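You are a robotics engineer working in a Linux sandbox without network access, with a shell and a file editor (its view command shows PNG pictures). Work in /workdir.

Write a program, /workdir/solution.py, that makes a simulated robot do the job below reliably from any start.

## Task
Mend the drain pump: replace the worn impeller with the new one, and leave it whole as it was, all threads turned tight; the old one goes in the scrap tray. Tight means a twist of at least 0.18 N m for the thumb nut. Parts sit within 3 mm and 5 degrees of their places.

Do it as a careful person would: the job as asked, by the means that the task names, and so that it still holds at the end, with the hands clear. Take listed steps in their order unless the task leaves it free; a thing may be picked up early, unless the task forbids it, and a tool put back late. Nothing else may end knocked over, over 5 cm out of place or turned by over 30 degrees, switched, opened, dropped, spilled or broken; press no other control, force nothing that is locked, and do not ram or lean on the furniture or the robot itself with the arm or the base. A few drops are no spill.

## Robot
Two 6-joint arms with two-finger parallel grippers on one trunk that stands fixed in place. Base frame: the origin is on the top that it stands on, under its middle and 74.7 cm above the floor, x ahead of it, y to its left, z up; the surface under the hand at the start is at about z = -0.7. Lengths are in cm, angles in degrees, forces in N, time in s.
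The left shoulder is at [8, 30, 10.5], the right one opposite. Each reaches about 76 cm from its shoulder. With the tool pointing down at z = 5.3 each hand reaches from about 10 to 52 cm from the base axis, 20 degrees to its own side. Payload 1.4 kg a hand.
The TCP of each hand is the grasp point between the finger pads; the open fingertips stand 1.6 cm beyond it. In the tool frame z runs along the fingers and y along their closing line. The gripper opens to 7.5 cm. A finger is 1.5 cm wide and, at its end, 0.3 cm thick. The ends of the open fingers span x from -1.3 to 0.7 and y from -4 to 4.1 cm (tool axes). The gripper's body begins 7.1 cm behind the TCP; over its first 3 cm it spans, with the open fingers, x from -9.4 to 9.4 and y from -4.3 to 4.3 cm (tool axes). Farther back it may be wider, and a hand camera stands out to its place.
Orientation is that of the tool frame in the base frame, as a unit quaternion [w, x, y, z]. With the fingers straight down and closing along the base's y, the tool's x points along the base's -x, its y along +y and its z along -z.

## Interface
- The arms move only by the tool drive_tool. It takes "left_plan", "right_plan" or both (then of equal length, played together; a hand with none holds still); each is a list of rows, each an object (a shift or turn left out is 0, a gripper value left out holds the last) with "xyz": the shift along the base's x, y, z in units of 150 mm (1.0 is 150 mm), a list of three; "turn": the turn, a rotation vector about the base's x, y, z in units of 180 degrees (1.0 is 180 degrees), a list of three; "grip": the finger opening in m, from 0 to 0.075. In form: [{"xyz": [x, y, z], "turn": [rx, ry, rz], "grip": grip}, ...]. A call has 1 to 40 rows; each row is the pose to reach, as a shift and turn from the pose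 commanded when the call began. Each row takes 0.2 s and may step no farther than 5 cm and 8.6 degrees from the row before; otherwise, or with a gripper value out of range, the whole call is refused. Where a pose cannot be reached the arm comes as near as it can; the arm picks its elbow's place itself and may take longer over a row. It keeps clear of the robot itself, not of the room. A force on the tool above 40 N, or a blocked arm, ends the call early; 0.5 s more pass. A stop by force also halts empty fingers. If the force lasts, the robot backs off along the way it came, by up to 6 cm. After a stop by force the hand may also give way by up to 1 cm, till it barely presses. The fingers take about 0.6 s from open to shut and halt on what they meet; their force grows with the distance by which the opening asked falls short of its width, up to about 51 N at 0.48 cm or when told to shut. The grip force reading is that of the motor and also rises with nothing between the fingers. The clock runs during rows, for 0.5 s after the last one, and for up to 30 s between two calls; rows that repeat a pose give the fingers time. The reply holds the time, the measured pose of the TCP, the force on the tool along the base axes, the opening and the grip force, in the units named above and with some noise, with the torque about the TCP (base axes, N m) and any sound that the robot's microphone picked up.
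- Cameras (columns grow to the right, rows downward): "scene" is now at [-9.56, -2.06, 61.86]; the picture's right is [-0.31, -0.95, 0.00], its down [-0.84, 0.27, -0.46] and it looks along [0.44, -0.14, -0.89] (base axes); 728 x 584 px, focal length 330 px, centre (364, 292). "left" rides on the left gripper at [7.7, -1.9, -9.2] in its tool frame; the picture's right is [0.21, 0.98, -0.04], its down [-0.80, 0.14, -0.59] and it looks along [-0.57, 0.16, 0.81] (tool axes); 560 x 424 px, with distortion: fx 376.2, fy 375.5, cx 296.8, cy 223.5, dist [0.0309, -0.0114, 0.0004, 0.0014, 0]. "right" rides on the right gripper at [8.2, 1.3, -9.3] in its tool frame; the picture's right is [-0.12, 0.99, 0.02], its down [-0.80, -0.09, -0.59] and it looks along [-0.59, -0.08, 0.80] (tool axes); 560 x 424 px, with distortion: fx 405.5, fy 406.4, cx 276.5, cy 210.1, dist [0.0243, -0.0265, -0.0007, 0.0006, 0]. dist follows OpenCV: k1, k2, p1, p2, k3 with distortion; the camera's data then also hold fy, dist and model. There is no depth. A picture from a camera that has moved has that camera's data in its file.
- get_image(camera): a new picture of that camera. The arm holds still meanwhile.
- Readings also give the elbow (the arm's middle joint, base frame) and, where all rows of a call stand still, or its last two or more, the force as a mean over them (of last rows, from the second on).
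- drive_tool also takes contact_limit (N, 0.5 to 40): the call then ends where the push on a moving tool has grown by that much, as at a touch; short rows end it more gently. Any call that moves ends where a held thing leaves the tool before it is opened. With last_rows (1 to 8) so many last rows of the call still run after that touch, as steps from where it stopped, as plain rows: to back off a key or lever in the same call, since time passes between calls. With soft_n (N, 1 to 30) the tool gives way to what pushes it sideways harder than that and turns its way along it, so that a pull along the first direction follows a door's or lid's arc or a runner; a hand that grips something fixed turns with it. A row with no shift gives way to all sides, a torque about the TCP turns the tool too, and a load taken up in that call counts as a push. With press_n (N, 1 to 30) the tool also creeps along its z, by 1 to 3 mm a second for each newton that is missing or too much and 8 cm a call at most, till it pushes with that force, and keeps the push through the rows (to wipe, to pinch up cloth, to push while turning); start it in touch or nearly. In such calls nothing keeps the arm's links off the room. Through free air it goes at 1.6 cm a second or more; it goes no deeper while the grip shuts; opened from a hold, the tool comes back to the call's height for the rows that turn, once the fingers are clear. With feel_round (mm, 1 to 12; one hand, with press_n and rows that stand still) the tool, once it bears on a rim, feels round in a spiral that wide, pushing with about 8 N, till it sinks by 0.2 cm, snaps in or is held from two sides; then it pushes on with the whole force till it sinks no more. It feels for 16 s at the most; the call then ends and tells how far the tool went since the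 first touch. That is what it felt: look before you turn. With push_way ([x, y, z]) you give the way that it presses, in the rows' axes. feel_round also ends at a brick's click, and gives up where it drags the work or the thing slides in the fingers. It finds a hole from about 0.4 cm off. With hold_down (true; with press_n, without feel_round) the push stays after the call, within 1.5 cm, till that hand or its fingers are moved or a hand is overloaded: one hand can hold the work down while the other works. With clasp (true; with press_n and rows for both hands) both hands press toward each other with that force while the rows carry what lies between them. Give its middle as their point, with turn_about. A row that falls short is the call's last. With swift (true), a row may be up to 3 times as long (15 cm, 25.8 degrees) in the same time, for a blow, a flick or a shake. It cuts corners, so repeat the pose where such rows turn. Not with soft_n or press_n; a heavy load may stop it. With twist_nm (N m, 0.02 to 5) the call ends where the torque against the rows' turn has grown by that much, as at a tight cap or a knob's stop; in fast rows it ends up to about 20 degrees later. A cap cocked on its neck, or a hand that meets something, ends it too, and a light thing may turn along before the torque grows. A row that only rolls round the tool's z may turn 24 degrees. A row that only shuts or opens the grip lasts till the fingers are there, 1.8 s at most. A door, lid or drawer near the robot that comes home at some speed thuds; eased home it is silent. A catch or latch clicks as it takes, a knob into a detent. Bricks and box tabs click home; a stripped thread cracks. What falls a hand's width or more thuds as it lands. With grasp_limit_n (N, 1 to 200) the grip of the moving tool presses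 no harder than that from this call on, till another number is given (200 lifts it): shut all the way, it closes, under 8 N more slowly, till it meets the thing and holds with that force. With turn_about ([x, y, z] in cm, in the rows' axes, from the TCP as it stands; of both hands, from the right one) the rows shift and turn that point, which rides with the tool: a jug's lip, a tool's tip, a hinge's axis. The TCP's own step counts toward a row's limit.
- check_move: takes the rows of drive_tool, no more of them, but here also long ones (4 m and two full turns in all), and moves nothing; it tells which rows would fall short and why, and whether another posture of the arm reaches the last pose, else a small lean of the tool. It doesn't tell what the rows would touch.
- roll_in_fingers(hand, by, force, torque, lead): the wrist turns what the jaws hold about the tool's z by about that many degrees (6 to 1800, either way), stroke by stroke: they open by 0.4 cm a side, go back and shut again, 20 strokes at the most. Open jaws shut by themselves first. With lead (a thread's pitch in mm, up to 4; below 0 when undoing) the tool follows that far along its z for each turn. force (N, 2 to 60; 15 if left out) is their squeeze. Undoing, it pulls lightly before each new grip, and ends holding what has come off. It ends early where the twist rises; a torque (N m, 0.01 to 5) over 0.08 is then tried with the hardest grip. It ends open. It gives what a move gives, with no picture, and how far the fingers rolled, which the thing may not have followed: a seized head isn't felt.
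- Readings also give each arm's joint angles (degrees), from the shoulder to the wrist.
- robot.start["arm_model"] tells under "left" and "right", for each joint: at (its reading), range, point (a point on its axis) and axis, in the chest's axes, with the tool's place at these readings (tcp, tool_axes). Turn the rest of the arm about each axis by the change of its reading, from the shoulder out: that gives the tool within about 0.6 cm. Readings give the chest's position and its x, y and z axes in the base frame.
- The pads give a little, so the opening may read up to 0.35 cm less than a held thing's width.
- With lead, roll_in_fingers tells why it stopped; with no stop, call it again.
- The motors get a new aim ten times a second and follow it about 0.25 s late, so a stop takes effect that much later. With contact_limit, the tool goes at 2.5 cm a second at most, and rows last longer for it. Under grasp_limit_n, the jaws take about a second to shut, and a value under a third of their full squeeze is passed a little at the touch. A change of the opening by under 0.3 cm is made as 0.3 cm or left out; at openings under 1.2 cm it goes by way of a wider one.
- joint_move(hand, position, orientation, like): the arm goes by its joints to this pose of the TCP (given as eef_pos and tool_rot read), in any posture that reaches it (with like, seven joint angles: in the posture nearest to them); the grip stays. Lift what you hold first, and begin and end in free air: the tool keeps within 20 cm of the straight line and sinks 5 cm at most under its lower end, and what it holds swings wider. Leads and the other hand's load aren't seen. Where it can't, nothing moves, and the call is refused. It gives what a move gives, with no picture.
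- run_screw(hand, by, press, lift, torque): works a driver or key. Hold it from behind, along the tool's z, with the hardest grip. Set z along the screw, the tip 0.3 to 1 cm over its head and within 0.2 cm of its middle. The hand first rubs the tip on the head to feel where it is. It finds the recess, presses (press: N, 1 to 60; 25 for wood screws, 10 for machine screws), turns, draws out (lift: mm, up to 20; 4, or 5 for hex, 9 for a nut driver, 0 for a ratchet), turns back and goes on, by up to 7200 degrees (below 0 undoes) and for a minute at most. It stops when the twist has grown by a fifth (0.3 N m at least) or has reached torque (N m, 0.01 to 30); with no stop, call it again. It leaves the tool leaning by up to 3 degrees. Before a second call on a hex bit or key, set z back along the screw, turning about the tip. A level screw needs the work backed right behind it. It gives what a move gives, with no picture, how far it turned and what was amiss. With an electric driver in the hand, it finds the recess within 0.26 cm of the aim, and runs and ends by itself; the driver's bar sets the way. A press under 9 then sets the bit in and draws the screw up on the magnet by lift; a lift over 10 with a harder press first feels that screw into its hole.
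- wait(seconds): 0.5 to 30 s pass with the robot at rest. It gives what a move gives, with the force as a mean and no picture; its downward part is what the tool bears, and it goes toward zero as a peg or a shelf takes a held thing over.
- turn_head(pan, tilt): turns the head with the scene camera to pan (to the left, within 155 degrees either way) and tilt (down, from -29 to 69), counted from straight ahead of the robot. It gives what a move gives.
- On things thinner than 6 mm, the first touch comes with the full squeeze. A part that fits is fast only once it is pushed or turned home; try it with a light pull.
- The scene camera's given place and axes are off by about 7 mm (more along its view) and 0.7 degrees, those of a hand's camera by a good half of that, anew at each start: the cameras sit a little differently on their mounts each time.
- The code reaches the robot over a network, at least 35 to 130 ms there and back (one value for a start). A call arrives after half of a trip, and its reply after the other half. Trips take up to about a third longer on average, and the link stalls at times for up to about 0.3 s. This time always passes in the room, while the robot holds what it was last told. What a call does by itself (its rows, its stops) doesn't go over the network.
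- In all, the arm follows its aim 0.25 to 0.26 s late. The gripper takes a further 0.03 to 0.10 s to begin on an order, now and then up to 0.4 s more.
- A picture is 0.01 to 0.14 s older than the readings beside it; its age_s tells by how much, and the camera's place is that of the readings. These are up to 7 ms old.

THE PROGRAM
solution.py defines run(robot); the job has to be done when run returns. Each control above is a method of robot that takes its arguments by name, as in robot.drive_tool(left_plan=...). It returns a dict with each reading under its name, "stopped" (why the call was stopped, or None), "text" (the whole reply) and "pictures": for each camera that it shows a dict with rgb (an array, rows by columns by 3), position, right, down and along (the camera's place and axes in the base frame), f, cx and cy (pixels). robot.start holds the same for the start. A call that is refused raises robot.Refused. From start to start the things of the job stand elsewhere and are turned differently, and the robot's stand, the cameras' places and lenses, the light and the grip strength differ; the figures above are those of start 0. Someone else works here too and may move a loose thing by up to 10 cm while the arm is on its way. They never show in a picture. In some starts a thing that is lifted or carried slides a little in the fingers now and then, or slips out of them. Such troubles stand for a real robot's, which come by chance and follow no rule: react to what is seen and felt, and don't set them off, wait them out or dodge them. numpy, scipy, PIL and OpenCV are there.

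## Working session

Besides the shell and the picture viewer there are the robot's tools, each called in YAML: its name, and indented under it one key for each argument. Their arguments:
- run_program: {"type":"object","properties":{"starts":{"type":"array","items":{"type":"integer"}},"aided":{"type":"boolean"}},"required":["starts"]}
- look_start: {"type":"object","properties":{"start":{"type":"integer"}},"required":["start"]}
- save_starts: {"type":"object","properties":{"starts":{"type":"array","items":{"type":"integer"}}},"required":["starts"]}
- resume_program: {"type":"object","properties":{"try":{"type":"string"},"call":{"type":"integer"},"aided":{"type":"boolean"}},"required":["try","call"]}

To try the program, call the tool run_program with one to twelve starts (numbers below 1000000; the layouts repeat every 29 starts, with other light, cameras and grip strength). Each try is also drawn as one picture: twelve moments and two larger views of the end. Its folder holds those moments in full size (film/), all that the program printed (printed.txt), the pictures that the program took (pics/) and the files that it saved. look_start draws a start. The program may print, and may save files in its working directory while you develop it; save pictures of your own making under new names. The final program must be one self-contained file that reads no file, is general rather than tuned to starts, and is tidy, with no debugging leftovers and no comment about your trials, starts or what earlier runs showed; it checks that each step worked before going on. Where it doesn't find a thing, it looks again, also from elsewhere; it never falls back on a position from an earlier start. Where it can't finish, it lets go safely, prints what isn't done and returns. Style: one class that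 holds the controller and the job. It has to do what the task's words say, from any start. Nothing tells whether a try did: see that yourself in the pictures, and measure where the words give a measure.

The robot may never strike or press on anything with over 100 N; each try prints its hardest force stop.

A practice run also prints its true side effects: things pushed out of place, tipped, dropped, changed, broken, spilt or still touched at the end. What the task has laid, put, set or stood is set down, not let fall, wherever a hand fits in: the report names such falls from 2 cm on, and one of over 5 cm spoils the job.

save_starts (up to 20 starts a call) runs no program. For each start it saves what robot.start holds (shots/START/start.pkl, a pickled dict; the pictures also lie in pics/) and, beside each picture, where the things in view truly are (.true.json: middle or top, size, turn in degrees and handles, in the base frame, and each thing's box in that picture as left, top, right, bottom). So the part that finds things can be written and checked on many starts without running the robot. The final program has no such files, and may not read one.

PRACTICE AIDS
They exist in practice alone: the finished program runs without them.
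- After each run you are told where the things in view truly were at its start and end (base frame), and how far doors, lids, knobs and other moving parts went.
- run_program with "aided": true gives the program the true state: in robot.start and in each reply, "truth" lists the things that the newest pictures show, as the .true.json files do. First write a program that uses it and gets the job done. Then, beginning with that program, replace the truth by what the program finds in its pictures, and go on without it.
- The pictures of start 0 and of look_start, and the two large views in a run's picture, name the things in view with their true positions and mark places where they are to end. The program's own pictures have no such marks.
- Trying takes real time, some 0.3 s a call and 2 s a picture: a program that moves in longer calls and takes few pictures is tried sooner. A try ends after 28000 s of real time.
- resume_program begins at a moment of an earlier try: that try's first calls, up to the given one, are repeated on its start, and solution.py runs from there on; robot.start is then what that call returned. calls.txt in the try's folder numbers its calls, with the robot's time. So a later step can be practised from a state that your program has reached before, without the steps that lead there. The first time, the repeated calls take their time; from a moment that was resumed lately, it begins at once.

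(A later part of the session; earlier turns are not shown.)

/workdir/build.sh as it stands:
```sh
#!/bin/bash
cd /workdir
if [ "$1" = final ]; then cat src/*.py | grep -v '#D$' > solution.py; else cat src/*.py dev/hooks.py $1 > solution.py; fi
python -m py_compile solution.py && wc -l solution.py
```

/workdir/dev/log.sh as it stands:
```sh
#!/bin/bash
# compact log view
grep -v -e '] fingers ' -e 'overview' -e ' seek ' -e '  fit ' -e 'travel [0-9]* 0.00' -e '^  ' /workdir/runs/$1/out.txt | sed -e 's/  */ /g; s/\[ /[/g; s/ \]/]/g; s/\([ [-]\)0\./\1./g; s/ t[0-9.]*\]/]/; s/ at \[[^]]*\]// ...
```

```bash
cd /workdir && sed -n 780,1130p src/c_job.py
```

```text
        Tells whether the grasp is a square one, by which the part can be fitted.
        """
        grasps = self.grasps(part)
        later = self.rate_at_pump(self.seat(part) @ grasps, part) if part.fold == 1 else 0
        for _ in range(6):
            if part.pose is None:
                self.find(part)
            part.span = part.width * self.scale
            worth, yaw = self.rate(part.pose @ grasps, part) + later, heading(part.pose)
            square = part.where != "fallen" and np.isfinite(worth.max())
            grasp = grasps[worth.argmax()] if square else self.odd_grasp(part)
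            self.travel(self.leaned(part.pose @ grasp @ up(-4)), self.opening(part))
            if self.follow(part) > 1:
                continue
            if square and part is not self.bar:
                grasp = spin(Z, yaw - heading(part.pose)) @ grasp
            self.glide(part.pose @ grasp @ up(-1.8))
            self.glide(part.pose @ grasp)
            self.settle(part.pose @ grasp)
            if self.follow(part) < 0.3:
                return square
            self.glide(self.leaned(self.aim() @ up(-4)))
        raise RuntimeError(f"the {part.name} is not where it was seen")

    def follow(self, thing):
        """Look at a loose thing from the hand; tells how far it is from where it was thought."""
        view, before, fits = self.look(), thing.pose, []
        if thing.where == "fallen":
            motion, match = self.fit([view], [thing], before, leeway(0.2, 0.5), 6)
            fits.append((motion @ before, match + 0.1))
        else:
            for yaw in range(0, 90, 15) if thing.fold == 4 else [0]:
                thing.pose = before @ spin(Z, yaw * DEG)
                fits.append(self.fit_lying(view, thing))
        thing.last_seen = before
        thing.pose, match = max(fits, key=lambda fit: fit[1])
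        self.note("follow", thing.name, match, place(thing.pose) - place(before), _cmp(thing.name, thing.pose, thing.solids))  #D
        if not self.shows(view, thing, match):
            thing.pose = None
            if thing.where == "fallen" or not self.seek(view, thing):
                return np.inf
        return norm(place(thing.pose) - place(before))

    def close_on(self, part):
        self.grip(0)
        if abs(self.read("finger_gap") - part.span) > 0.25 + 0.12 * part.span:
            self.grip(self.opening(part))
            raise RuntimeError(f"the fingers didn't close on the {part.name}")

    def take(self, part):
        """Take a part off the pump or from where it lies; tells whether the grasp is square."""
        part.span, square = part.width * self.scale, True
        if part.where == "pump":
            self.reach_into_pump(part)
            if part.name == "thumb nut":
                self.unscrew(part)
        else:
            square = self.reach_for(part)
        part.hold = inv(self.tool()) @ part.pose
        self.close_on(part)
        if square:
            part.hold = shift(-Y * carry(part.hold, [part.tips * Z])[0]) @ part.hold
        if square and part is self.bar:
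            part.hold = spin(Z, -np.arctan(part.hold[1, 0] / part.hold[0, 0])) @ part.hold
        self.held, part.where = part, "hand"
        self.rise(part.free, 0.4)
        self.check_hold(self.look())
        return square

    # ------------------------------------------------------------ the nuts

    def stroke(self, nut):
        """The hand's poses, counter-clockwise, over the widest turn that it can give a nut."""
        angles = np.arange(0, 720, 4) * DEG
        poses = self.seat(nut) @ spin(Z, angles) @ self.grasps(nut)[0]
        free = self.room(poses, self.opening(nut) - 0.5, self.things(nut, self.leaflet)) > 0
        free &= self.room(poses, 0, self.obstacles(*self.assembly())) > 0.7
        free &= self.in_reach(poses, 5 * DEG)
        runs = np.flatnonzero(np.diff(np.r_[0, free, 0])).reshape(-1, 2)
        first, last = max(runs, key=np.ptp, default=(0, 0))
        if last - first < 8:
            raise RuntimeError("there is no room to turn the thumb nut")
        return poses[first:last]

    def swing(self, poses, gap=None, **options):
        """Run along a stroke from where the hand is to its end."""
        here = np.argmin(norm(rotation(poses @ inv(self.aim())), axis=1))
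        return self.drive([self.aim(), *poses[here:][::-5][::-1]], gap, swift=True, **options)

    def unscrew(self, nut):
        """Turn a nut back till a light pull lifts it."""
        stroke, turns = self.stroke(nut), 0
        self.note("stroke", 4 * len(stroke))  #D
        while turns < 2 * THREAD / PITCH:
            poses = up(min(turns * PITCH, THREAD)) @ stroke
            self.swing(poses[::-1], self.opening(nut) - 0.5)
            self.close_on(nut)
            self.swing(poses)
            turns += (len(stroke) - 1) / 90
            if turns * PITCH > THREAD + 0.02:
                before = self.tool()[2, 3]
                self.rise(0.9, 0.3)
                self.note("pull", turns, self.tool()[2, 3] - before)  #D
                if self.tool()[2, 3] - before > 0.4:
                    nut.pose = self.tool() @ inv(self.grasps(nut)[0])
                    return
                self.rise(-0.9)
        raise RuntimeError("the thumb nut doesn't come off")

    def screw_tight(self, nut):
        """Run a nut down its stud till it resists, then tighten it."""
        stroke, turns, snug = self.stroke(nut), 0, False
        self.held, nut.where = None, "pump"
        while turns < 2 * THREAD / PITCH:
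            nut.pose = up(max(THREAD - turns * PITCH, 0)) @ self.seat(nut)
            poses = nut.pose @ inv(self.seat(nut)) @ stroke
            self.swing(poses, self.opening(nut) - 0.5)
            self.close_on(nut)
            if snug and self.tighten(poses[::-1][:35]):
                return
            snug = self.swing(poses[::-1], twist_nm=0.2) or self.read("wrist_torque")[2] > 0.18
            turns += (len(stroke) - 1) / 90
            self.note("run", turns, bool(snug), self.read("wrist_torque")[2])  #D
        raise RuntimeError("the thumb nut doesn't get tight")

    def tighten(self, poses):
        """Turn a gripped nut on in small steps; tells whether the twist got well over TIGHT."""
        twists = [0]
        for pose in poses:
            self.drive([pose] * 3)
            twists.append(self.read("wrist_torque")[2])
            if np.mean(twists[-2:]) >= 2.2 * TIGHT:
                break
        self.note("tight", twists[-4:], len(twists))  #D
        return np.sort(twists)[-2:].mean() >= 1.8 * TIGHT

    # ------------------------------------------------------------ putting a part

    def free_poses(self, part):
        """Poses of the held part on the bare top that the arm can give it."""
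        space = cv2.distanceTransform(self.bare.astype(np.uint8), cv2.DIST_L2, 3) / 2
        spots = self.on_table(self.cells[::3, ::3][space[::3, ::3] > 2])
        spots = spots[self.inside_rim(spots) > 10]
        poses = (shift(spots)[:, None] @ spin(Z, np.arange(0, 360, 20) * DEG)).reshape(-1, 4, 4)
        poses = poses @ resting(part, inv(part.hold), part.span)
        poses = poses[self.in_reach(up(5) @ poses @ inv(part.hold), 12 * DEG)]
        outline = carry(poses, part_balls(part)[:, :3])[..., :2]
        return poses[lookup(space, 2 * (outline - self.cells[0, 0])[..., ::-1]).min(1) > 0.7]

    def lay_down(self, part):
        """Set the held part on a free piece of the top, in easy reach."""
        self.map_table(self.overview())
        poses = self.random.permutation(self.free_poses(part))[:1500]
        tools = poses @ inv(part.hold)
        room = self.room(tools, self.opening(part), self.obstacles(), part)
        reach = norm(place(poses) - BASES[self.arm.side], axis=1)
        worth = (np.minimum(room, 2.5) - 0.04 * norm(place(poses) - place(self.pump.pose), axis=1)
                 - 0.3 * abs(self.joints(tools)[:, 5]) - 0.15 * np.maximum(abs(reach - 28) - 7, 0))
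        if self.new.pose is not None and self.new is not part:
            worth += 0.3 * np.minimum(clearance(carry_balls(poses, part_balls(part)), [self.new]), 6)
        if not (room > 0.8).any():
            raise RuntimeError(f"there is no free place for the {part.name}")
        best = np.where(room > 0.8, worth, -np.inf).argmax()
        self.note("spot", part.name, len(poses), place(poses[best])[:2], room[best], reach[best], tilt(poses[best]) / DEG, tilt(tools[best] @ DOWN) / DEG)  #D
        self.set_down(part, poses[best], "table")

    def scrap(self, part):
        """Set the held part in the scrap tray."""
        for _ in range(5):
            if self.tray.pose is None:
                self.find(self.tray)
            upright = np.array([self.tray.pose @ shift((x, 0, TRAY_FLOOR)) @ spin(Z, yaw * DEG) @ inv(part.hold)
                                for x in (-2, 0, 2) for yaw in range(0, 360, 15)])
            tools = up(-5) @ self.leaned(up(5) @ upright)
            worth = (np.minimum(self.room(tools, self.opening(part), self.obstacles(), part), 2)
                     - 2 * tilt(tools @ DOWN) - 0.3 * abs(self.joints(tools)[:, 5]))
            goal = inv(self.tray.pose) @ tools[worth.argmax()]
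            self.travel(up(5) @ self.tray.pose @ goal)
            if self.follow(self.tray) < 1:
                self.set_down(part, self.tray.pose @ goal @ part.hold, "tray")
                return
        raise RuntimeError("the scrap tray is not where it was seen")

    def set_down(self, part, pose, where):
        self.travel(up(3) @ pose @ inv(part.hold))
        self.check_hold(self.look())
        way = place(pose) - place(part.pose)
        lowest = carry(part.pose, part_balls(part)[:, :3])[:, 2].min()
        way[2] = self.table.pose[2, 3] + TRAY_FLOOR * (where == "tray") + 0.5 - lowest
        self.glide(shift(way) @ self.aim(), 0.7)
        self.touch_down(2.5)
        part.pose = self.tool() @ part.hold
        self.note("down", part.name, place(part.pose), self.table.pose[2, 3])  #D
        self.let_go(part, where)
        pose = part.pose
        if tilt(pose) > 40 * DEG or self.follow(part) > 2:
            part.pose = pose
            self.miss(part)
            raise RuntimeError(f"the {part.name} doesn't lie as it was set down")

    def let_go(self, part, where):
        self.held, part.where = None, where
        self.drive([up(0.35) @ self.aim()], self.opening(part))
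        self.rise(part.free)

    def sight_in(self, part):
        """Measure where the held part and the pump are, both in one picture."""
        view = self.look()
        if not (self.check_hold(view) and self.take_bearings(view)):
            raise RuntimeError(f"the {part.name} can't be made out over the pump")

    def line_up(self, part, goal):
        """Hold a part exactly over its seat."""
        for _ in range(3):
            self.glide(goal @ inv(part.hold))
            self.settle(goal @ inv(part.hold), 0.1, place(part.hold))
            self.sight_in(part)
            error = inv(goal) @ self.tool() @ part.hold
            self.note("line up", part.name, place(error), rotation(error) / DEG)  #D
            if norm(place(error)[:2]) < 0.13 and tilt(error) < 2.5 * DEG:
                return

    def ease_down(self, part, seat, start, end, radius):
        """Lower the held part over its seat, circling; tells the height that it got to."""
        rows = np.arange(1, 300 * radius ** 2 + 4)
        share = rows / len(rows)
        size = radius * np.minimum(np.minimum(0.3 + share, 1), (len(rows) - rows) / 2)
        offsets = np.c_[size * np.cos(rows), size * np.sin(rows), start + (end - start) * share ** 0.7]
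        twist = size / STUD * np.sin(rows / 2.3) * (part is self.bar)
        self.drive(seat @ shift(offsets) @ spin(Z, twist) @ inv(part.hold))
        error = inv(seat) @ self.tool() @ part.hold
        self.note("ease", part.name, end, radius, place(error), self.read("ft_force"))  #D
        return error[2, 3]

    def slide_on(self, part, seat, rest):
        """Slide the held part down till it rests; where it catches, line it up anew."""
        height, radii = part.entry * self.scale, [0.12, 0.2, 0.28, 0.2, 0.35, 0.28, 0.35]
        while radii:
            self.line_up(part, seat @ up(height + 0.3))
            aim, radius = height + 0.15, radii.pop(0)
            while True:
                start, aim = aim, max(aim - 0.8, rest - 0.5)
                height, radius = self.ease_down(part, seat, start, aim, radius), 0.12
                if aim <= rest - 0.5 and height < rest + 0.2:
                    return
                if height > max(aim + 0.35, rest + 0.2):
                    break
        raise RuntimeError(f"the {part.name} doesn't go on")

    def mount(self, part):
        """Fit the held part to its seat on the pump."""
        seats = self.seat(part) @ spin(Z, np.arange(part.fold) * 2 * np.pi / part.fold)
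        seat = self.choose(seats, self.rate_at_pump(seats @ inv(part.hold), part), part)
        above = seat @ up(part.free * self.scale + 0.3)
        self.travel(self.leaned(above @ inv(part.hold)))
        self.sight_in(part)
        self.glide(self.leaned(above @ inv(part.hold)))
        self.slide_on(part, seat, {"thumb nut": THREAD, "shaft clip": 0.17}.get(part.name, 0))
        if part is self.clip:
            self.press_home()
        if part.name == "thumb nut":
            self.screw_tight(part)
        part.pose = self.seat(part)
        self.let_go(part, "pump")
        self.check_seat(part)

    def press_home(self):
        """Press the held clip down, harder and harder, till it snaps on."""
        for steps in range(1, 10):
            self.rise(-0.4, 0.2)
            self.note("press", steps, self.tool()[2, 3], self.read("ft_force"))  #D
            if "snap" in self.reading["text"]:
                return self.rise(0.4 * steps)
            if self.read("ft_force")[2] > 32:
                break
        raise RuntimeError("the shaft clip doesn't snap on")

    def check_seat(self, part):
        """See that a part sits in its place on the pump."""
        view = self.look()
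        self.take_bearings(view)
        motion, match = self.fit([view], [part], part.pose, leeway(0.1, 1.5), 3)
        error = inv(part.pose) @ motion @ part.pose
        self.note("seated", part.name, match, place(error), rotation(error) / DEG, _cmp(part.name, part.pose, part.solids))  #D
        askew = max(tilt(error), abs(heading(error)) * (part.fold == 1))
        if not self.shows(view, part, match) or norm(place(error)) > 0.3 or askew > 5 * DEG:
            self.miss(part)
            raise RuntimeError(f"the {part.name} doesn't sit in its place")

    # ------------------------------------------------------------ the whole job

    def back_off(self, part):
        """After a mishap, draw the hand clear of the work and empty it."""
        if not self.held:
            self.grip(self.opening(part))
        near_pump = norm((place(self.tool()) - place(self.pump.pose))[:2]) < 8
        floor = (self.seat(part) if near_pump else self.table.pose)[2, 3]
        self.rise(max(floor + (part.free + part.tips + 2) * self.scale - self.aim()[2, 3], 0))
        if self.held:
            self.lay_down(part)

    def move(self, part, put):
        """Take a part and put it in its next place, afresh as often as something goes wrong."""
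        for attempt in range(12):
            try:
                if attempt:
                    self.back_off(part)
                if part.pose is None:
                    self.find(part)
                elif put == self.lay_down and part.where == "table":
                    return
                if part.where == "tray":
                    return
                if self.take(part):
                    return put(part)
            except RuntimeError as mishap:
                print(f"Mishap: {mishap}.")
                self.note("MISHAP", mishap, [f.name for f in _tb.extract_tb(mishap.__traceback__)][1:], place(self.tool()))  #D
        raise RuntimeError(f"the {part.name} could not be put in its place")

    def withdraw(self):
        """Empty the hand and draw it clear of the work, as far as that can be done."""
        for _ in range(3):
            try:
                if self.part:
                    self.back_off(self.part)
                return self.park()
            except RuntimeError as mishap:
                print(f"Mishap: {mishap}.")

    def run(self):
        covers = [*self.nuts, self.bar, self.housing, self.clip]
        steps = [*((part, self.lay_down, "taken off") for part in covers),
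                 (self.worn, self.scrap, "scrapped"),
                 *((part, self.mount, "fitted") for part in (self.new, *covers[::-1]))]
        try:
            self.survey()
            while steps:
                self.part, put, _ = steps[0]
                self.note("=== STEP", self.part.name, put.__name__)  #D
                self.move(self.part, put)
                steps.pop(0)
            print("The pump is mended.")
        except RuntimeError as failure:
            print(f"Stopped because {failure}. Not done:",
                  ", ".join(f"{part.name} {deed}" for part, _, deed in steps))
        self.withdraw()


def run(robot):
    PumpRepair(robot).run()
```

```bash
cd /workdir && cp -r src src_026b && bash build.sh && cat dev/hooks.py | head -80
```

```text
1748 solution.py


# ---- dev hooks
import pickle as _pk, time as _time, os as _os, traceback as _tb
np.set_printoptions(precision=2,suppress=True,linewidth=250)
_LOG=open('out.txt','w',buffering=1); _N=[0]; _REC=[]; _TR=[]; _TRUTH=[[]]
def _f(a): return f'{a:.2f}' if isinstance(a,(float,np.floating)) else str(a)
def _note(self,*a): print(f"[{_N[0]} t{self.reading['time_s']}]",*map(_f,a),file=_LOG)
def _cmp(name,pose,solids):
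    pts=np.vstack([corners(s) for s in solids]); c=carry(pose,[(pts.min(0)+pts.max(0))/2])[0]
    T=[t for t in _TRUTH[0] if name in t['name'] and 'centre' in t]
    if not T: return f'at {c}'
    t=min(T,key=lambda t:norm(c-t['centre']))
    return f"at {c} err {c-t['centre']} yaw {np.arctan2(pose[1,0],pose[0,0])/DEG:.1f}/{t['yaw']} tilt {tilt(pose)/DEG:.1f}/{t['tilt']}"
def _trace(self,view,things,motion,others,match,n):
    t=things[0]; p=motion@t.pose
    _TR.append(dict(call=view.call,cam=view.camera,pose=view.pose,match=match,scale=self.scale,things=[(x.name,motion@x.pose) for x in things],others=[(x.name,x.pose) for x in others],tool=self.tool(),gap=self.read('finger_gap')))
    if t.name=='pump': _note(self,'   fit pump',view.camera,match,n,'d',carry(p,[6*Z])[0]-carry(t.pose,[6*Z])[0],rotation(motion)/DEG)
    else: _note(self,'   fit',t.name,view.camera,match,n,'d',place(p)-place(t.pose),rotation(motion)/DEG,_cmp(t.name,p,t.solids))
_call=PumpRepair.call
def _c(self,control,**k):
    _N[0]+=1; r=_call(self,control,**k)
    if r.get('truth'): _TRUTH[0]=r['truth']
    _REC.append((control,k,{a:({c:{x:y for x,y in p.items() if x!='rgb'} for c,p in b.items()} if a=='pictures' else b) for a,b in r.items()}))
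    ex=[l for l in r['text'].split('\n') if not l.startswith(('left_','right_','chest','head ','time_s','right joints','left joints','stops so far'))] if control!='get_image' else []
    if ex: _note(self,'  !!',control,ex)
    return r
_mv=make_view
def make_view(p,pose): v=_mv(p,pose); v.call=_N[0]; return v
PumpRepair.note=_note; PumpRepair.trace=_trace; PumpRepair.call=_c
def run(robot):
    _TRUTH[0]=robot.start.get('truth',[]); job=PumpRepair(robot)
    try: job.run()
    except Exception: _tb.print_exc(file=_LOG); print('CRASH',_tb.format_exc()[-120:])
    finally:
        for t in (job.bar,job.tray,job.new,job.leaflet): _note(job,'end',t.name,None if t.pose is None else _cmp(t.name,t.pose,t.solids))
        _note(job,'cpu',_time.process_time())
        for a in job.arms: a.view=None
        _pk.dump(dict(rec=_REC,tr=_TR,arms=job.arms,pump=job.pump.pose,scale=job.scale,bare=job.bare,truth=robot.start.get('truth'),start=dict(robot.start)),open('log.pkl','wb'))
```

run_program:
  starts: [100,101,102,103,104,106,107,108,109,112,113,114]
  aided: true

```text
start 100: the program ran to its end; ended at 656 s after 415 calls; force stops 0; side effects: none; picture: runs/027_start100/film.png
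truly, at the start (base frame, cm): new impeller middle [15.1, -22.6, 0.7], turned 55.0 degrees; pump housing middle [18.5, -9.5, 7.9], turned -80.0 degrees; clamp bar middle [19.9, -9.2, 8.6], turned -80.0 degrees; thumb nut middle [19.1, -4.5, 9.3], turned -80.0 degrees; thumb nut middle [20.7, -14.0, 9.3], turned -80.0 degrees; scrap top [30.6, -35.8, 0.0], turned -72.0 degrees; dust filter middle [45.5, -32.2, 0.4], turned -100.0 degrees; scrap tray middle [30.6, -35.8, 1.1], turned -72.0 degrees; leaflet middle [44.4, 1.5, 12.7], turned -61.0 degrees; trim sleeve middle [5.8, -46.1, 2.5], turned -38.0 degrees
truly, at the end (base frame, cm): pump housing middle [18.4, -9.5, 7.9], turned -80.0 degrees; clamp bar middle [19.9, -9.3, 8.6], turned -81.0 degrees; thumb nut middle [19.1, -4.5, 9.3], turned 96.0 degrees; thumb nut middle [20.7, -14.0, 9.3], turned -169.0 degrees; worn impeller middle [30.6, -35.8, 1.1], turned -131.0 degrees; scrap top [30.6, -35.8, 0.0], turned -72.0 degrees; scrap tray middle [30.6, -35.8, 1.1], turned -72.0 degrees; dust filter middle [45.5, -32.2, 0.4], turned -100.0 degrees; leaflet middle [44.4, 1.5, 12.7], turned -61.0 degrees; trim sleeve middle [5.8, -46.1, 2.5], turned -38.0 degrees
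The pump is mended.

start 101: the program ran to its end; ended at 673 s after 404 calls; force stops 0; side effects: none; picture: runs/027_start101/film.png
truly, at the start (base frame, cm): new impeller middle [13.8, 6.3, 0.5], turned 113.0 degrees; pump housing middle [17.6, 17.2, 8.5], turned -93.0 degrees; clamp bar middle [19.2, 17.1, 9.3], turned -93.0 degrees; thumb nut middle [19.5, 22.5, 10.2], turned 79.0 degrees; thumb nut middle [18.9, 11.7, 10.1], turned -93.0 degrees; scrap top [23.1, -12.2, -0.3], turned -84.0 degrees; leaflet middle [48.5, 24.0, 13.1], turned -110.0 degrees; dust filter middle [40.5, -18.8, 0.1], turned -64.0 degrees; scrap tray middle [23.1, -12.2, 0.8], turned -84.0 degrees; trim sleeve middle [-0.9, -14.5, 2.2], turned -83.0 degrees
truly, at the end (base frame, cm): pump housing middle [17.5, 17.2, 8.5], turned -94.0 degrees; clamp bar middle [19.1, 17.1, 9.3], turned -94.0 degrees; thumb nut middle [19.5, 22.5, 10.1], turned -154.0 degrees; thumb nut middle [18.9, 11.7, 10.1], turned 23.0 degrees; worn impeller middle [23.0, -10.5, 0.9], turned -129.0 degrees; scrap top [23.1, -12.2, -0.3], turned -84.0 degrees; dust filter middle [40.5, -18.8, 0.1], turned -64.0 degrees; leaflet middle [48.5, 24.0, 13.1], turned -110.0 degrees; scrap tray middle [23.1, -12.2, 0.8], turned -84.0 degrees; trim sleeve middle [-0.9, -14.5, 2.2], turned -83.0 degrees
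The pump is mended.

start 102: the program ran to its end; ended at 832 s after 576 calls; force stops 1, the hardest at 40 N; side effects: none; picture: runs/027_start102/film.png
truly, at the start (base frame, cm): new impeller middle [13.9, 5.3, 0.7], turned -96.0 degrees; pump housing middle [13.1, 16.9, 8.0], turned -91.0 degrees; clamp bar middle [14.5, 16.9, 8.7], turned -91.0 degrees; thumb nut middle [14.6, 21.7, 9.6], turned -148.0 degrees; thumb nut middle [14.5, 12.0, 9.6], turned -140.0 degrees; scrap top [19.6, -11.5, 0.0], turned -95.0 degrees; leaflet middle [42.6, 24.4, 12.5], turned -96.0 degrees; dust filter middle [34.5, -15.4, 0.5], turned -36.0 degrees; scrap tray middle [19.6, -11.5, 1.1], turned -95.0 degrees
truly, at the end (base frame, cm): pump housing middle [13.1, 16.8, 8.0], turned -91.0 degrees; clamp bar middle [14.5, 16.8, 8.7], turned -91.0 degrees; shaft clip middle [14.5, 16.9, 8.2], turned -77.0 degrees; thumb nut middle [14.6, 21.7, 9.4], turned -10.0 degrees; thumb nut middle [14.5, 12.0, 9.4], turned 57.0 degrees; worn impeller middle [19.7, -9.5, 1.1], turned -95.0 degrees; scrap top [19.6, -11.5, 0.0], turned -95.0 degrees; dust filter middle [34.5, -15.4, 0.5], turned -36.0 degrees; leaflet middle [42.6, 24.4, 12.5], turned -96.0 degrees; scrap tray middle [19.6, -11.5, 1.1], turned -95.0 degrees
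Mishap: stopped in row 1 (left hand): the force on the tool passed its limit at 40 N (the readings are from after the stop); the commanded pose is now the measured one.
The pump is mended.

start 103: the program ran to its end; ended at 744 s after 428 calls; force stops 0; side effects: none; picture: runs/027_start103/film.png
truly, at the start (base frame, cm): new impeller middle [25.7, -35.9, 0.9], turned -29.0 degrees; pump housing middle [18.7, -21.9, 8.9], turned -84.0 degrees; clamp bar middle [20.4, -21.8, 9.7], turned -84.0 degrees; thumb nut middle [19.8, -16.3, 10.5], turned -84.0 degrees; thumb nut middle [20.9, -27.2, 10.5], turned -84.0 degrees; leaflet middle [49.4, -20.5, 13.0], turned -88.0 degrees; scrap tray middle [29.2, -48.7, 1.1], turned -71.0 degrees; dust filter middle [50.6, -49.0, 0.5], turned -88.0 degrees; trim sleeve middle [5.8, -56.0, 2.5], turned -39.0 degrees
truly, at the end (base frame, cm): pump housing middle [18.7, -21.9, 8.9], turned -84.0 degrees; clamp bar middle [20.3, -21.7, 9.7], turned -84.0 degrees; thumb nut middle [19.8, -16.3, 10.5], turned -96.0 degrees; thumb nut middle [20.9, -27.2, 10.5], turned -98.0 degrees; worn impeller middle [28.6, -46.9, 1.3], turned -146.0 degrees; scrap top [29.2, -48.7, 0.0], turned -71.0 degrees; scrap tray middle [29.2, -48.7, 1.1], turned -71.0 degrees; leaflet middle [49.4, -20.5, 13.0], turned -88.0 degrees; trim sleeve middle [5.8, -56.0, 2.5], turned -39.0 degrees; dust filter middle [50.6, -49.0, 0.5], turned -88.0 degrees
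The pump is mended.

start 104: the program ran to its end; ended at 708 s after 414 calls; force stops 0; side effects: none; picture: runs/027_start104/film.png
truly, at the start (base frame, cm): new impeller middle [17.0, -0.3, 0.5], turned 153.0 degrees; pump housing middle [16.3, -16.1, 8.4], turned -98.0 degrees; clamp bar middle [17.9, -16.3, 9.2], turned -98.0 degrees; thumb nut middle [18.7, -11.0, 10.2], turned 22.0 degrees; thumb nut middle [17.1, -21.7, 10.0], turned -98.0 degrees; leaflet middle [45.5, -22.7, 11.7], turned -86.0 degrees; scrap tray middle [19.8, -44.7, 0.7], turned -101.0 degrees; dust filter middle [38.6, -56.2, 0.1], turned -98.0 degrees; trim sleeve middle [-1.4, -46.0, 2.1], turned -57.0 degrees
truly, at the end (base frame, cm): pump housing middle [16.3, -16.1, 8.4], turned -99.0 degrees; clamp bar middle [17.8, -16.3, 9.2], turned -98.0 degrees; thumb nut middle [18.7, -11.0, 10.0], turned -20.0 degrees; thumb nut middle [17.1, -21.7, 10.0], turned 94.0 degrees; worn impeller middle [20.1, -42.7, 0.9], turned 167.0 degrees; scrap top [19.8, -44.6, -0.4], turned -101.0 degrees; scrap tray middle [19.8, -44.6, 0.7], turned -101.0 degrees; leaflet middle [45.5, -22.7, 11.7], turned -86.0 degrees; trim sleeve middle [-1.4, -46.0, 2.1], turned -57.0 degrees; dust filter middle [38.6, -56.2, 0.1], turned -98.0 degrees
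The pump is mended.

start 106: the program ran to its end; ended at 721 s after 408 calls; force stops 0; side effects: none; picture: runs/027_start106/film.png
truly, at the start (base frame, cm): new impeller middle [19.1, 5.3, 1.2], turned 3.0 degrees; pump housing middle [19.6, -10.1, 8.9], turned -81.0 degrees; clamp bar middle [21.2, -9.9, 9.7], turned -81.0 degrees; thumb nut middle [20.4, -4.7, 10.6], turned 82.0 degrees; thumb nut middle [22.0, -15.1, 10.6], turned -76.0 degrees; scrap top [31.8, -34.1, 0.4], turned -91.0 degrees; scrap tray middle [31.8, -34.1, 1.5], turned -91.0 degrees; dust filter middle [50.2, -39.7, 0.8], turned -59.0 degrees; leaflet middle [39.4, 0.7, 13.1], turned -73.0 degrees; trim sleeve middle [12.9, -41.5, 2.9], turned -81.0 degrees
truly, at the end (base frame, cm): pump housing middle [19.6, -10.1, 8.9], turned -82.0 degrees; clamp bar middle [21.1, -9.9, 9.7], turned -82.0 degrees; thumb nut middle [20.4, -4.7, 10.5], turned -178.0 degrees; thumb nut middle [22.0, -15.1, 10.5], turned 157.0 degrees; worn impeller middle [31.9, -36.1, 1.6], turned -151.0 degrees; scrap top [31.8, -34.1, 0.4], turned -91.0 degrees; scrap tray middle [31.8, -34.1, 1.5], turned -91.0 degrees; leaflet middle [39.4, 0.7, 13.1], turned -73.0 degrees; dust filter middle [50.2, -39.7, 0.8], turned -59.0 degrees
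The pump is mended.

start 107: the program ran to its end; ended at 695 s after 417 calls; force stops 0; side effects: none; picture: runs/027_start107/film.png
truly, at the start (base frame, cm): new impeller middle [24.4, 37.2, 0.4], turned 120.0 degrees; pump housing middle [17.7, 18.7, 8.0], turned -91.0 degrees; clamp bar middle [19.2, 18.7, 8.8], turned -91.0 degrees; thumb nut middle [19.3, 23.8, 9.6], turned -91.0 degrees; thumb nut middle [19.1, 13.5, 9.6], turned -91.0 degrees; scrap top [25.5, -7.1, -0.4], turned -94.0 degrees; leaflet middle [48.3, 24.7, 13.5], turned -103.0 degrees; dust filter middle [38.8, -12.0, 0.1], turned -95.0 degrees; scrap tray middle [25.5, -7.1, 0.7], turned -94.0 degrees; trim sleeve middle [7.1, -10.8, 2.1], turned -69.0 degrees
truly, at the end (base frame, cm): pump housing middle [17.6, 18.7, 8.0], turned -91.0 degrees; clamp bar middle [19.1, 18.8, 8.8], turned -91.0 degrees; shaft clip middle [19.2, 18.7, 8.3], turned 179.0 degrees; thumb nut middle [19.3, 23.8, 9.6], turned 173.0 degrees; thumb nut middle [19.1, 13.5, 9.6], turned -5.0 degrees; worn impeller middle [25.4, -7.0, 0.8], turned -109.0 degrees; scrap top [25.5, -7.1, -0.4], turned -94.0 degrees; dust filter middle [38.8, -12.0, 0.1], turned -95.0 degrees; leaflet middle [48.3, 24.7, 13.5], turned -103.0 degrees; scrap tray middle [25.5, -7.1, 0.7], turned -94.0 degrees; trim sleeve middle [7.1, -10.8, 2.1], turned -69.0 degrees
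The pump is mended.

start 108: the program ran to its end; ended at 682 s after 414 calls; force stops 0; side effects: none; picture: runs/027_start108/film.png
truly, at the start (base frame, cm): new impeller middle [16.9, 3.0, 0.2], turned 23.0 degrees; pump housing middle [14.2, -10.6, 8.0], turned -91.0 degrees; clamp bar middle [15.8, -10.6, 8.7], turned -91.0 degrees; thumb nut middle [15.9, -5.3, 9.6], turned 147.0 degrees; thumb nut middle [15.7, -15.8, 9.5], turned -91.0 degrees; scrap top [20.8, -36.0, -0.6], turned -95.0 degrees; scrap tray middle [20.8, -36.0, 0.5], turned -95.0 degrees; leaflet middle [40.7, -13.2, 11.8], turned -81.0 degrees; dust filter middle [41.0, -49.0, -0.1], turned -107.0 degrees; trim sleeve middle [2.5, -45.0, 1.9], turned -35.0 degrees
truly, at the end (base frame, cm): pump housing middle [14.2, -10.6, 8.0], turned -92.0 degrees; clamp bar middle [15.7, -10.7, 8.7], turned -92.0 degrees; thumb nut middle [15.9, -5.3, 9.6], turned 38.0 degrees; thumb nut middle [15.7, -15.8, 9.6], turned 116.0 degrees; worn impeller middle [20.7, -38.1, 0.6], turned 115.0 degrees; scrap top [20.8, -36.0, -0.6], turned -95.0 degrees; scrap tray middle [20.8, -36.0, 0.5], turned -95.0 degrees; leaflet middle [40.7, -13.2, 11.8], turned -81.0 degrees; dust filter middle [41.0, -49.0, -0.1], turned -107.0 degrees; trim sleeve middle [2.5, -45.0, 1.9], turned -35.0 degrees
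The pump is mended.

start 109: the program ran to its end; ended at 651 s after 394 calls; force stops 0; side effects: none; picture: runs/027_start109/film.png
truly, at the start (base frame, cm): new impeller middle [23.4, 4.5, 0.7], turned -60.0 degrees; pump housing middle [16.4, -17.1, 8.6], turned -95.0 degrees; clamp bar middle [18.0, -17.3, 9.4], turned -95.0 degrees; thumb nut middle [18.5, -11.9, 10.2], turned -95.0 degrees; thumb nut middle [17.5, -22.6, 10.4], turned 150.0 degrees; scrap top [21.8, -44.3, -0.2], turned -110.0 degrees; scrap tray middle [21.8, -44.3, 0.9], turned -110.0 degrees; dust filter middle [36.9, -55.9, 0.3], turned -95.0 degrees; trim sleeve middle [-0.4, -51.7, 2.3], turned -53.0 degrees; leaflet middle [43.7, -14.0, 13.1], turned -110.0 degrees
truly, at the end (base frame, cm): pump housing middle [16.4, -17.1, 8.6], turned -96.0 degrees; clamp bar middle [18.0, -17.3, 9.4], turned -96.0 degrees; thumb nut middle [18.5, -11.9, 10.2], turned -72.0 degrees; thumb nut middle [17.5, -22.6, 10.2], turned -115.0 degrees; worn impeller middle [22.6, -42.5, 1.1], turned -171.0 degrees; scrap top [21.8, -44.3, -0.2], turned -110.0 degrees; scrap tray middle [21.8, -44.3, 0.9], turned -110.0 degrees; leaflet middle [43.7, -14.0, 13.1], turned -110.0 degrees; dust filter middle [36.9, -55.9, 0.3], turned -95.0 degrees; trim sleeve middle [-0.4, -51.7, 2.3], turned -53.0 degrees
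The pump is mended.

start 112: the program ran to its end; ended at 762 s after 441 calls; force stops 0; side effects: none; picture: runs/027_start112/film.png
truly, at the start (base frame, cm): new impeller middle [26.2, 7.8, 0.9], turned 136.0 degrees; pump housing middle [16.2, -6.7, 8.5], turned -85.0 degrees; clamp bar middle [17.7, -6.6, 9.2], turned -85.0 degrees; thumb nut middle [17.2, -1.5, 10.1], turned -50.0 degrees; thumb nut middle [18.2, -11.7, 10.0], turned -85.0 degrees; scrap top [26.9, -32.8, 0.1], turned -79.0 degrees; dust filter middle [41.0, -37.4, 0.5], turned -28.0 degrees; scrap tray middle [26.9, -32.8, 1.2], turned -79.0 degrees; leaflet middle [45.6, 7.6, 13.3], turned -81.0 degrees; trim sleeve middle [1.4, -43.2, 2.6], turned -122.0 degrees
truly, at the end (base frame, cm): pump housing middle [16.5, -7.6, 8.5], turned -50.0 degrees; clamp bar middle [17.6, -6.5, 9.2], turned -85.0 degrees; thumb nut middle [17.2, -1.5, 10.0], turned 164.0 degrees; thumb nut middle [18.2, -11.7, 10.0], turned -75.0 degrees; worn impeller middle [26.6, -30.8, 1.3], turned -139.0 degrees; scrap top [26.9, -32.8, 0.1], turned -79.0 degrees; scrap tray middle [26.9, -32.8, 1.2], turned -79.0 degrees; dust filter middle [41.0, -37.4, 0.5], turned -28.0 degrees; leaflet middle [45.6, 7.6, 13.3], turned -81.0 degrees; trim sleeve middle [1.4, -43.2, 2.6], turned -122.0 degrees
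The pump is mended.

start 113: the program ran to its end; ended at 691 s after 423 calls; force stops 0; side effects: none; picture: runs/027_start113/film.png
truly, at the start (base frame, cm): new impeller middle [26.3, 17.8, 0.6], turned -98.0 degrees; pump housing middle [13.5, 9.5, 8.1], turned -88.0 degrees; clamp bar middle [15.0, 9.6, 8.8], turned -88.0 degrees; thumb nut middle [14.9, 14.6, 9.6], turned 89.0 degrees; thumb nut middle [15.2, 4.6, 9.5], turned -88.0 degrees; scrap top [22.2, -16.9, -0.1], turned -95.0 degrees; dust filter middle [43.2, -25.9, 0.3], turned -63.0 degrees; leaflet middle [41.8, 17.9, 13.4], turned -87.0 degrees; scrap tray middle [22.2, -16.9, 1.0], turned -95.0 degrees; trim sleeve middle [-1.9, -24.1, 2.4], turned -88.0 degrees
truly, at the end (base frame, cm): pump housing middle [13.5, 9.5, 8.1], turned -88.0 degrees; clamp bar middle [15.0, 9.6, 8.8], turned -88.0 degrees; shaft clip middle [15.0, 9.6, 8.3], turned -103.0 degrees; thumb nut middle [14.9, 14.6, 9.6], turned 170.0 degrees; thumb nut middle [15.2, 4.6, 9.6], turned -22.0 degrees; worn impeller middle [22.6, -15.3, 1.0], turned -156.0 degrees; scrap top [22.2, -16.9, -0.1], turned -95.0 degrees; dust filter middle [43.2, -25.9, 0.3], turned -63.0 degrees; leaflet middle [41.8, 17.9, 13.4], turned -87.0 degrees; scrap tray middle [22.2, -16.9, 1.0], turned -95.0 degrees; trim sleeve middle [-1.9, -24.1, 2.4], turned -88.0 degrees
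The pump is mended.

start 114: the program ran to its end; ended at 674 s after 407 calls; force stops 0; side effects: none; picture: runs/027_start114/film.png
truly, at the start (base frame, cm): new impeller middle [23.9, 30.3, 0.7], turned 153.0 degrees; pump housing middle [15.4, 15.8, 8.7], turned -95.0 degrees; clamp bar middle [17.0, 15.6, 9.5], turned -95.0 degrees; thumb nut middle [17.5, 21.0, 10.5], turned 141.0 degrees; thumb nut middle [16.5, 10.2, 10.3], turned -95.0 degrees; scrap top [20.5, -12.4, -0.1], turned -88.0 degrees; leaflet middle [41.6, 22.6, 13.3], turned -97.0 degrees; dust filter middle [37.5, -14.1, 0.3], turned -120.0 degrees; scrap tray middle [20.5, -12.4, 1.0], turned -88.0 degrees; trim sleeve middle [-0.6, -15.6, 2.4], turned -88.0 degrees
truly, at the end (base frame, cm): pump housing middle [15.3, 15.8, 8.7], turned -95.0 degrees; clamp bar middle [16.9, 15.7, 9.5], turned -95.0 degrees; thumb nut middle [17.5, 21.0, 10.3], turned -142.0 degrees; thumb nut middle [16.5, 10.2, 10.3], turned 138.0 degrees; worn impeller middle [20.4, -10.4, 1.1], turned -120.0 degrees; scrap top [20.5, -12.3, -0.1], turned -88.0 degrees; dust filter middle [37.5, -14.1, 0.3], turned -120.0 degrees; leaflet middle [41.6, 22.6, 13.3], turned -97.0 degrees; scrap tray middle [20.5, -12.3, 1.0], turned -88.0 degrees; trim sleeve middle [-0.6, -15.6, 2.4], turned -88.0 degrees
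The pump is mended.
```

```bash
cd /workdir && cat dev/rng.sh dev/mis.sh dev/rd.py; grep -n "housing\|STEP" runs/027_start112/out.txt | cut -c1-230 | head -70
```

```text
#!/bin/bash
# rng.sh RUN FROM TO [width]
bash /workdir/dev/log.sh $1 ${4:-130} | awk -v a=$2 -v b=$3 '{n=substr($1,2)+0} n>=a&&n<=b' | head -${5:-40}
#!/bin/bash
# mishap digest of a run
for d in /workdir/runs/$1_start${2:-*}; do r=$(basename $d); echo "## $r"; bash /workdir/dev/log.sh $r 200 | grep -e FORCED -e MISHAP -e '] found ' | sed -e "s/\['.*//; s/the //g; s/thumb //; s/shaft //; s/clamp //; s/ impeller//; s/ yaw [^ ]*//; s/MISHAP //; s/stopped in row.*limit at/FORCE/; s/(readings.*//" | grep -v 'slipped out' | uniq -c | sed -e 's/^ *1 //; s/^ *//' | tr '\n' ';' | cut -c1-${3:-700}; echo; done
exec(open('/workdir/dev/lib.py').read())
L=load(sys.argv[1]); name=sys.argv[4] if sys.argv[4:] else 'zzz'
for n in range(int(sys.argv[2]),int(sys.argv[3])+1):
    c,k,r=L['rec'][n-1]
    if c=='drive_tool':
        s=[x for x in k if x.endswith('plan')][0]; p=k[s]; s=s[:-4]
        print(n,len(p),np.array(p[-1]['xyz'])*15,p[0].get('grip',''),r[s+'eef_pos'],r[s+'ft_force'],r[s+'finger_gap'],[(t['centre'],t['tilt']) for t in r.get('truth',[]) if name in t['name']])
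    else: print(n,c,[(t['centre'],t['tilt']) for t in r.get('truth',[]) if name in t['name']])
208:[16 t38.3] === STEP thumb nut lay_down
226:[67 t151.9] === STEP thumb nut lay_down
244:[118 t258.4] === STEP clamp bar lay_down
260:[134 t280.9] === STEP housing lay_down
264:[142 t291.7]    fit housing right 0.74 289 d [-0.02 -0.05 -0.01] [-0.24  0.09  0.2 ] at [16.75 -6.49 12.6 ] err [ 0.45  0.01 -0.1 ] yaw -84.3/-84.0 tilt 2.5/3
265:[142 t291.7]    fit housing right 0.75 289 d [-0.03 -0.05  0.01] [-0.21  0.05  0.23] at [16.74 -6.49 12.62] err [ 0.44  0.01 -0.08] yaw -84.3/-84.0 tilt 2.5/3
266:[142 t291.7] hold housing 0.74 0.75 [-0.16 -0.01  5.46] [-0.24  0.05] at [16.75 -6.49 12.6 ] err [ 0.45  0.01 -0.1 ] yaw -84.3/-84.0 tilt 2.5/3
268:[143 t291.7] spot housing 931 [ 22.5 -20.5] 2.83 19.04 0.00 0.24
270:[145 t295.5]    fit housing right 0.81 288 d [-0.   -0.    0.03] [ 0.05 -0.08 -0.02] at [ 20.94 -20.25   5.7 ] err [ 0.34 -0.15 -0.1 ] yaw -100.0/-100.0 tilt 0.4/0
271:[145 t295.5]    fit housing right 0.82 288 d [-0.   -0.    0.06] [ 0.09 -0.2   0.04] at [ 20.93 -20.26   5.72] err [ 0.33 -0.16 -0.08] yaw -100.0/-100.0 tilt 0.5/0
272:[145 t295.5] hold housing 0.81 0.82 [-0.16 -0.01  5.43] [-0.15  0.06] at [ 20.94 -20.25   5.7 ] err [ 0.34 -0.15 -0.1 ] yaw -100.0/-100.0 tilt 0.4/0
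273:[148 t299.0] down housing [ 22.59 -20.46  -0.43] -0.44
274:[151 t301.8]    fit housing right 0.85 279 d [-0.05 -0.03 -0.01] [-0.09  0.11 -0.09] at [ 21.02 -20.21   2.59] err [ 0.32 -0.21 -0.11] yaw -100.1/-100.0 tilt 0.1/0
275:[151 t301.8] follow housing 0.85 [-0.05 -0.03 -0.02] at [ 21.02 -20.21   2.59] err [ 0.32 -0.21 -0.11] yaw -100.1/-100.0 tilt 0.1/0
276:[151 t301.8] === STEP shaft clip lay_down
293:[168 t319.6] === STEP worn impeller scrap
315:[185 t338.3] === STEP new impeller mount
352:[206 t369.0] === STEP shaft clip mount
382:[231 t398.1] === STEP housing mount
384:[233 t401.2]    fit housing right 0.11 275 d [0.19 0.08 0.04] [-0.02 -0.02 -0.08] at [ 21.21 -20.13   2.64] err [ 2.81  1.77 -0.06] yaw -100.2/-101.0 tilt 0.0/0
385:[233 t401.2] follow housing 0.11 [0.19 0.08 0.05] at [ 21.21 -20.13   2.64] err [ 2.81  1.77 -0.06] yaw -100.2/-101.0 tilt 0.0/0
386:[233 t401.2]    fit housing right 0.60 215 d [0.3  0.1  0.01] [-0.06  0.12 -9.81] at [ 21.67 -22.64   2.61] err [ 3.27 -0.74 -0.09] yaw 80.2/-101.0 tilt 0.1/0
387:[233 t401.2]   seek housing right 0.67 0.60 [ 20.13 -22.38  -0.43]
388:[233 t401.2]    fit housing right 0.80 230 d [-0.62 -0.24  0.01] [-0.04  0.13 -0.4 ] at [ 18.8  -21.59   2.61] err [ 0.4   0.31 -0.09] yaw -120.4/-101.0 tilt 0.1/0
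389:[233 t401.2]   seek housing right 0.67 0.80 [ 20.13 -22.38  -0.43]
390:[233 t401.2]    fit housing right 0.35 230 d [-0.31 -0.08 -0.04] [ 0.11 -0.03  0.32] at [ 18.89 -22.24   2.56] err [ 0.49 -0.34 -0.14] yaw -89.7/-101.0 tilt 0.1/0
391:[233 t401.2]   seek housing right 0.67 0.35 [ 20.45 -22.23  -0.48]
392:[233 t401.2]    fit housing right 0.80 229 d [-0.62 -0.24  0.01] [-0.03  0.1  -0.39] at [ 18.79 -23.15   2.61] err [ 0.39 -1.25 -0.09] yaw -60.4/-101.0 tilt 0.1/0
393:[233 t401.2]   seek housing right 0.67 0.80 [ 20.13 -22.38  -0.43]
394:[233 t401.2]    fit housing right 0.81 229 d [-0.61 -0.25  0.01] [-0.05  0.15 -0.53] at [ 19.05 -21.27   2.61] err [ 0.65  0.63 -0.09] yaw -135.5/-101.0 tilt 0.2/0
395:[233 t401.2]   seek housing right 0.67 0.81 [ 20.13 -22.38  -0.43]
396:[233 t401.2]    fit housing right 0.80 230 d [-0.61 -0.24  0.01] [-0.03  0.12 -0.4 ] at [ 18.64 -21.97   2.61] err [ 0.24 -0.07 -0.09] yaw -105.4/-101.0 tilt 0.1/0
397:[233 t401.2]   seek housing right 0.67 0.80 [ 20.13 -22.38  -0.43]
398:[233 t401.2]    fit housing right 0.35 230 d [-0.3  -0.09 -0.04] [0.12 0.02 0.11] at [ 18.94 -22.64   2.57] err [ 0.54 -0.74 -0.13] yaw -74.9/-101.0 tilt 0.1/0
399:[233 t401.2]   seek housing right 0.67 0.35 [ 20.44 -22.23  -0.47]
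400:[233 t401.2]    fit housing right 0.80 230 d [-0.63 -0.25  0.  ] [-0.04  0.12 -0.41] at [ 19.03 -23.47   2.61] err [ 0.63 -1.57 -0.09] yaw -45.4/-101.0 tilt 0.1/0
401:[233 t401.2]   seek housing right 0.66 0.80 [ 20.13 -22.38  -0.43]
403:[235 t403.7]    fit housing right 0.85 281 d [ 0.07 -0.06 -0.03] [-0.13  0.03  0.08] at [ 19.11 -21.33   2.57] err [ 0.71  0.57 -0.13] yaw -135.5/-101.0 tilt 0.1/0
404:[235 t403.7] follow housing 0.85 [ 0.07 -0.06 -0.04] at [ 19.11 -21.33   2.57] err [ 0.71  0.57 -0.13] yaw -135.5/-101.0 tilt 0.1/0
405:[238 t406.1]    fit housing right 0.71 360 d [ 0.07 -0.01  0.01] [ 0.04 -0.09 -0.93] at [ 19.2  -21.33   2.62] err [ 0.8   0.57 -0.08] yaw -136.4/-101.0 tilt 0.1/0
406:[238 t406.1] follow housing 0.71 [ 0.07 -0.01  0.04] at [ 19.2  -21.33   2.62] err [ 0.8   0.57 -0.08] yaw -136.4/-101.0 tilt 0.1/0
407:[241 t410.6]    fit housing right 0.72 287 d [-0.01 -0.    0.03] [ 0.14  0.22 -0.56] at [ 19.12 -21.34   6.76] err [ 0.72  0.66 -0.14] yaw -136.8/-102.0 tilt 0.5/0
408:[241 t410.6]    fit housing right 0.72 287 d [-0.01 -0.    0.07] [ 0.09  0.02 -0.77] at [ 19.11 -21.33   6.79] err [ 0.71  0.67 -0.11] yaw -137.0/-102.0 tilt 0.3/0
409:[241 t410.6] hold housing 0.72 0.72 [-0.23  0.    5.47] [-0.03 -0.24] at [ 19.12 -21.34   6.76] err [ 0.72  0.66 -0.14] yaw -136.8/-102.0 tilt 0.5/0
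411:[243 t414.2]    fit housing right 0.67 286 d [-0.    0.02  0.01] [ 0.34 -0.01 -0.24] at [16.62 -6.69 13.15] err [ 0.02  0.91 -0.05] yaw -85.5/-50.0 tilt 3.8/3
412:[243 t414.2]    fit housing right 0.67 286 d [-0.01  0.01  0.05] [ 0.28 -0.14  0.4 ] at [16.61 -6.72 13.18] err [ 0.01  0.88 -0.02] yaw -84.9/-50.0 tilt 3.8/3
413:[243 t414.2] hold housing 0.67 0.67 [-0.24  0.01  5.45] [ 0.25 -0.43] at [16.62 -6.69 13.15] err [ 0.02  0.91 -0.05] yaw -85.5/-50.0 tilt 3.8/3
415:[246 t416.8]    fit housing right 0.68 287 d [-0.01 -0.03  0.02] [-0.42  0.04  0.24] at [16.55 -6.75  9.9 ] err [-0.05  0.75 -0.1 ] yaw -84.6/-50.0 tilt 0.4/0
416:[246 t416.8]    fit housing right 0.69 287 d [-0.01 -0.03  0.04] [-0.37 -0.03  0.58] at [16.54 -6.76  9.92] err [-0.06  0.74 -0.08] yaw -84.3/-50.0 tilt 0.3/0
417:[246 t416.8] hold housing 0.68 0.69 [-0.21  0.01  5.44] [-0.11 -0.2 ] at [16.55 -6.75  9.9 ] err [-0.05  0.75 -0.1 ] yaw -84.6/-50.0 tilt 0.4/0
419:[246 t416.8] line up housing [-0.09  0.14  0.03] [-0.04 -0.24 -0.08]
420:[250 t419.7]    fit housing right 0.70 285 d [ 0.   -0.    0.01] [ 0.03 -0.07  0.51] at [16.55 -6.81  9.79] err [ 0.15  0.79 -0.11] yaw -84.6/-50.0 tilt 0.5/0
421:[250 t419.7]    fit housing right 0.70 285 d [ 0.   -0.    0.02] [ 0.07 -0.1   0.61] at [16.55 -6.82  9.79] err [ 0.15  0.78 -0.11] yaw -84.5/-50.0 tilt 0.4/0
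422:[250 t419.7] hold housing 0.70 0.70 [-0.21  0.    5.43] [-0.04 -0.17] at [16.55 -6.81  9.79] err [ 0.15  0.79 -0.11] yaw -84.6/-50.0 tilt 0.5/0
424:[250 t419.7] line up housing [ 0.03 -0.09 -0.1 ] [-0.15 -0.57  0.43]
425:[251 t422.2] ease housing 0.56 0.12 [ 0.06 -0.02  0.49] [0.6, 0.1, 0.6]
426:[252 t424.5] ease housing -0.24 0.12 [-0.01 -0.02 -0.05] [0.5, 1.9, 2.1]
427:[253 t426.7] ease housing -0.50 0.12 [-0.03 -0.01 -0.04] [1.0, 1.4, 4.3]
429:[256 t430.1]    fit housing right 0.81 274 d [-0.03 -0.02 -0.01] [-0.15  0.26  0.01] at [16.53 -6.75  8.35] err [ 0.03  0.85 -0.15] yaw -84.8/-50.0 tilt 0.3/0
430:[256 t430.1] seated housing 0.81 [ 0.01 -0.03 -0.01] [-0.27 -0.12  0.01] at [16.55 -6.74  8.35] err [ 0.05  0.86 -0.15] yaw -84.8/-50.0 tilt 0.0/0
431:[256 t430.1] === STEP clamp bar mount
458:[277 t462.7] === STEP thumb nut mount
512:[356 t607.1] === STEP thumb nut mount
```

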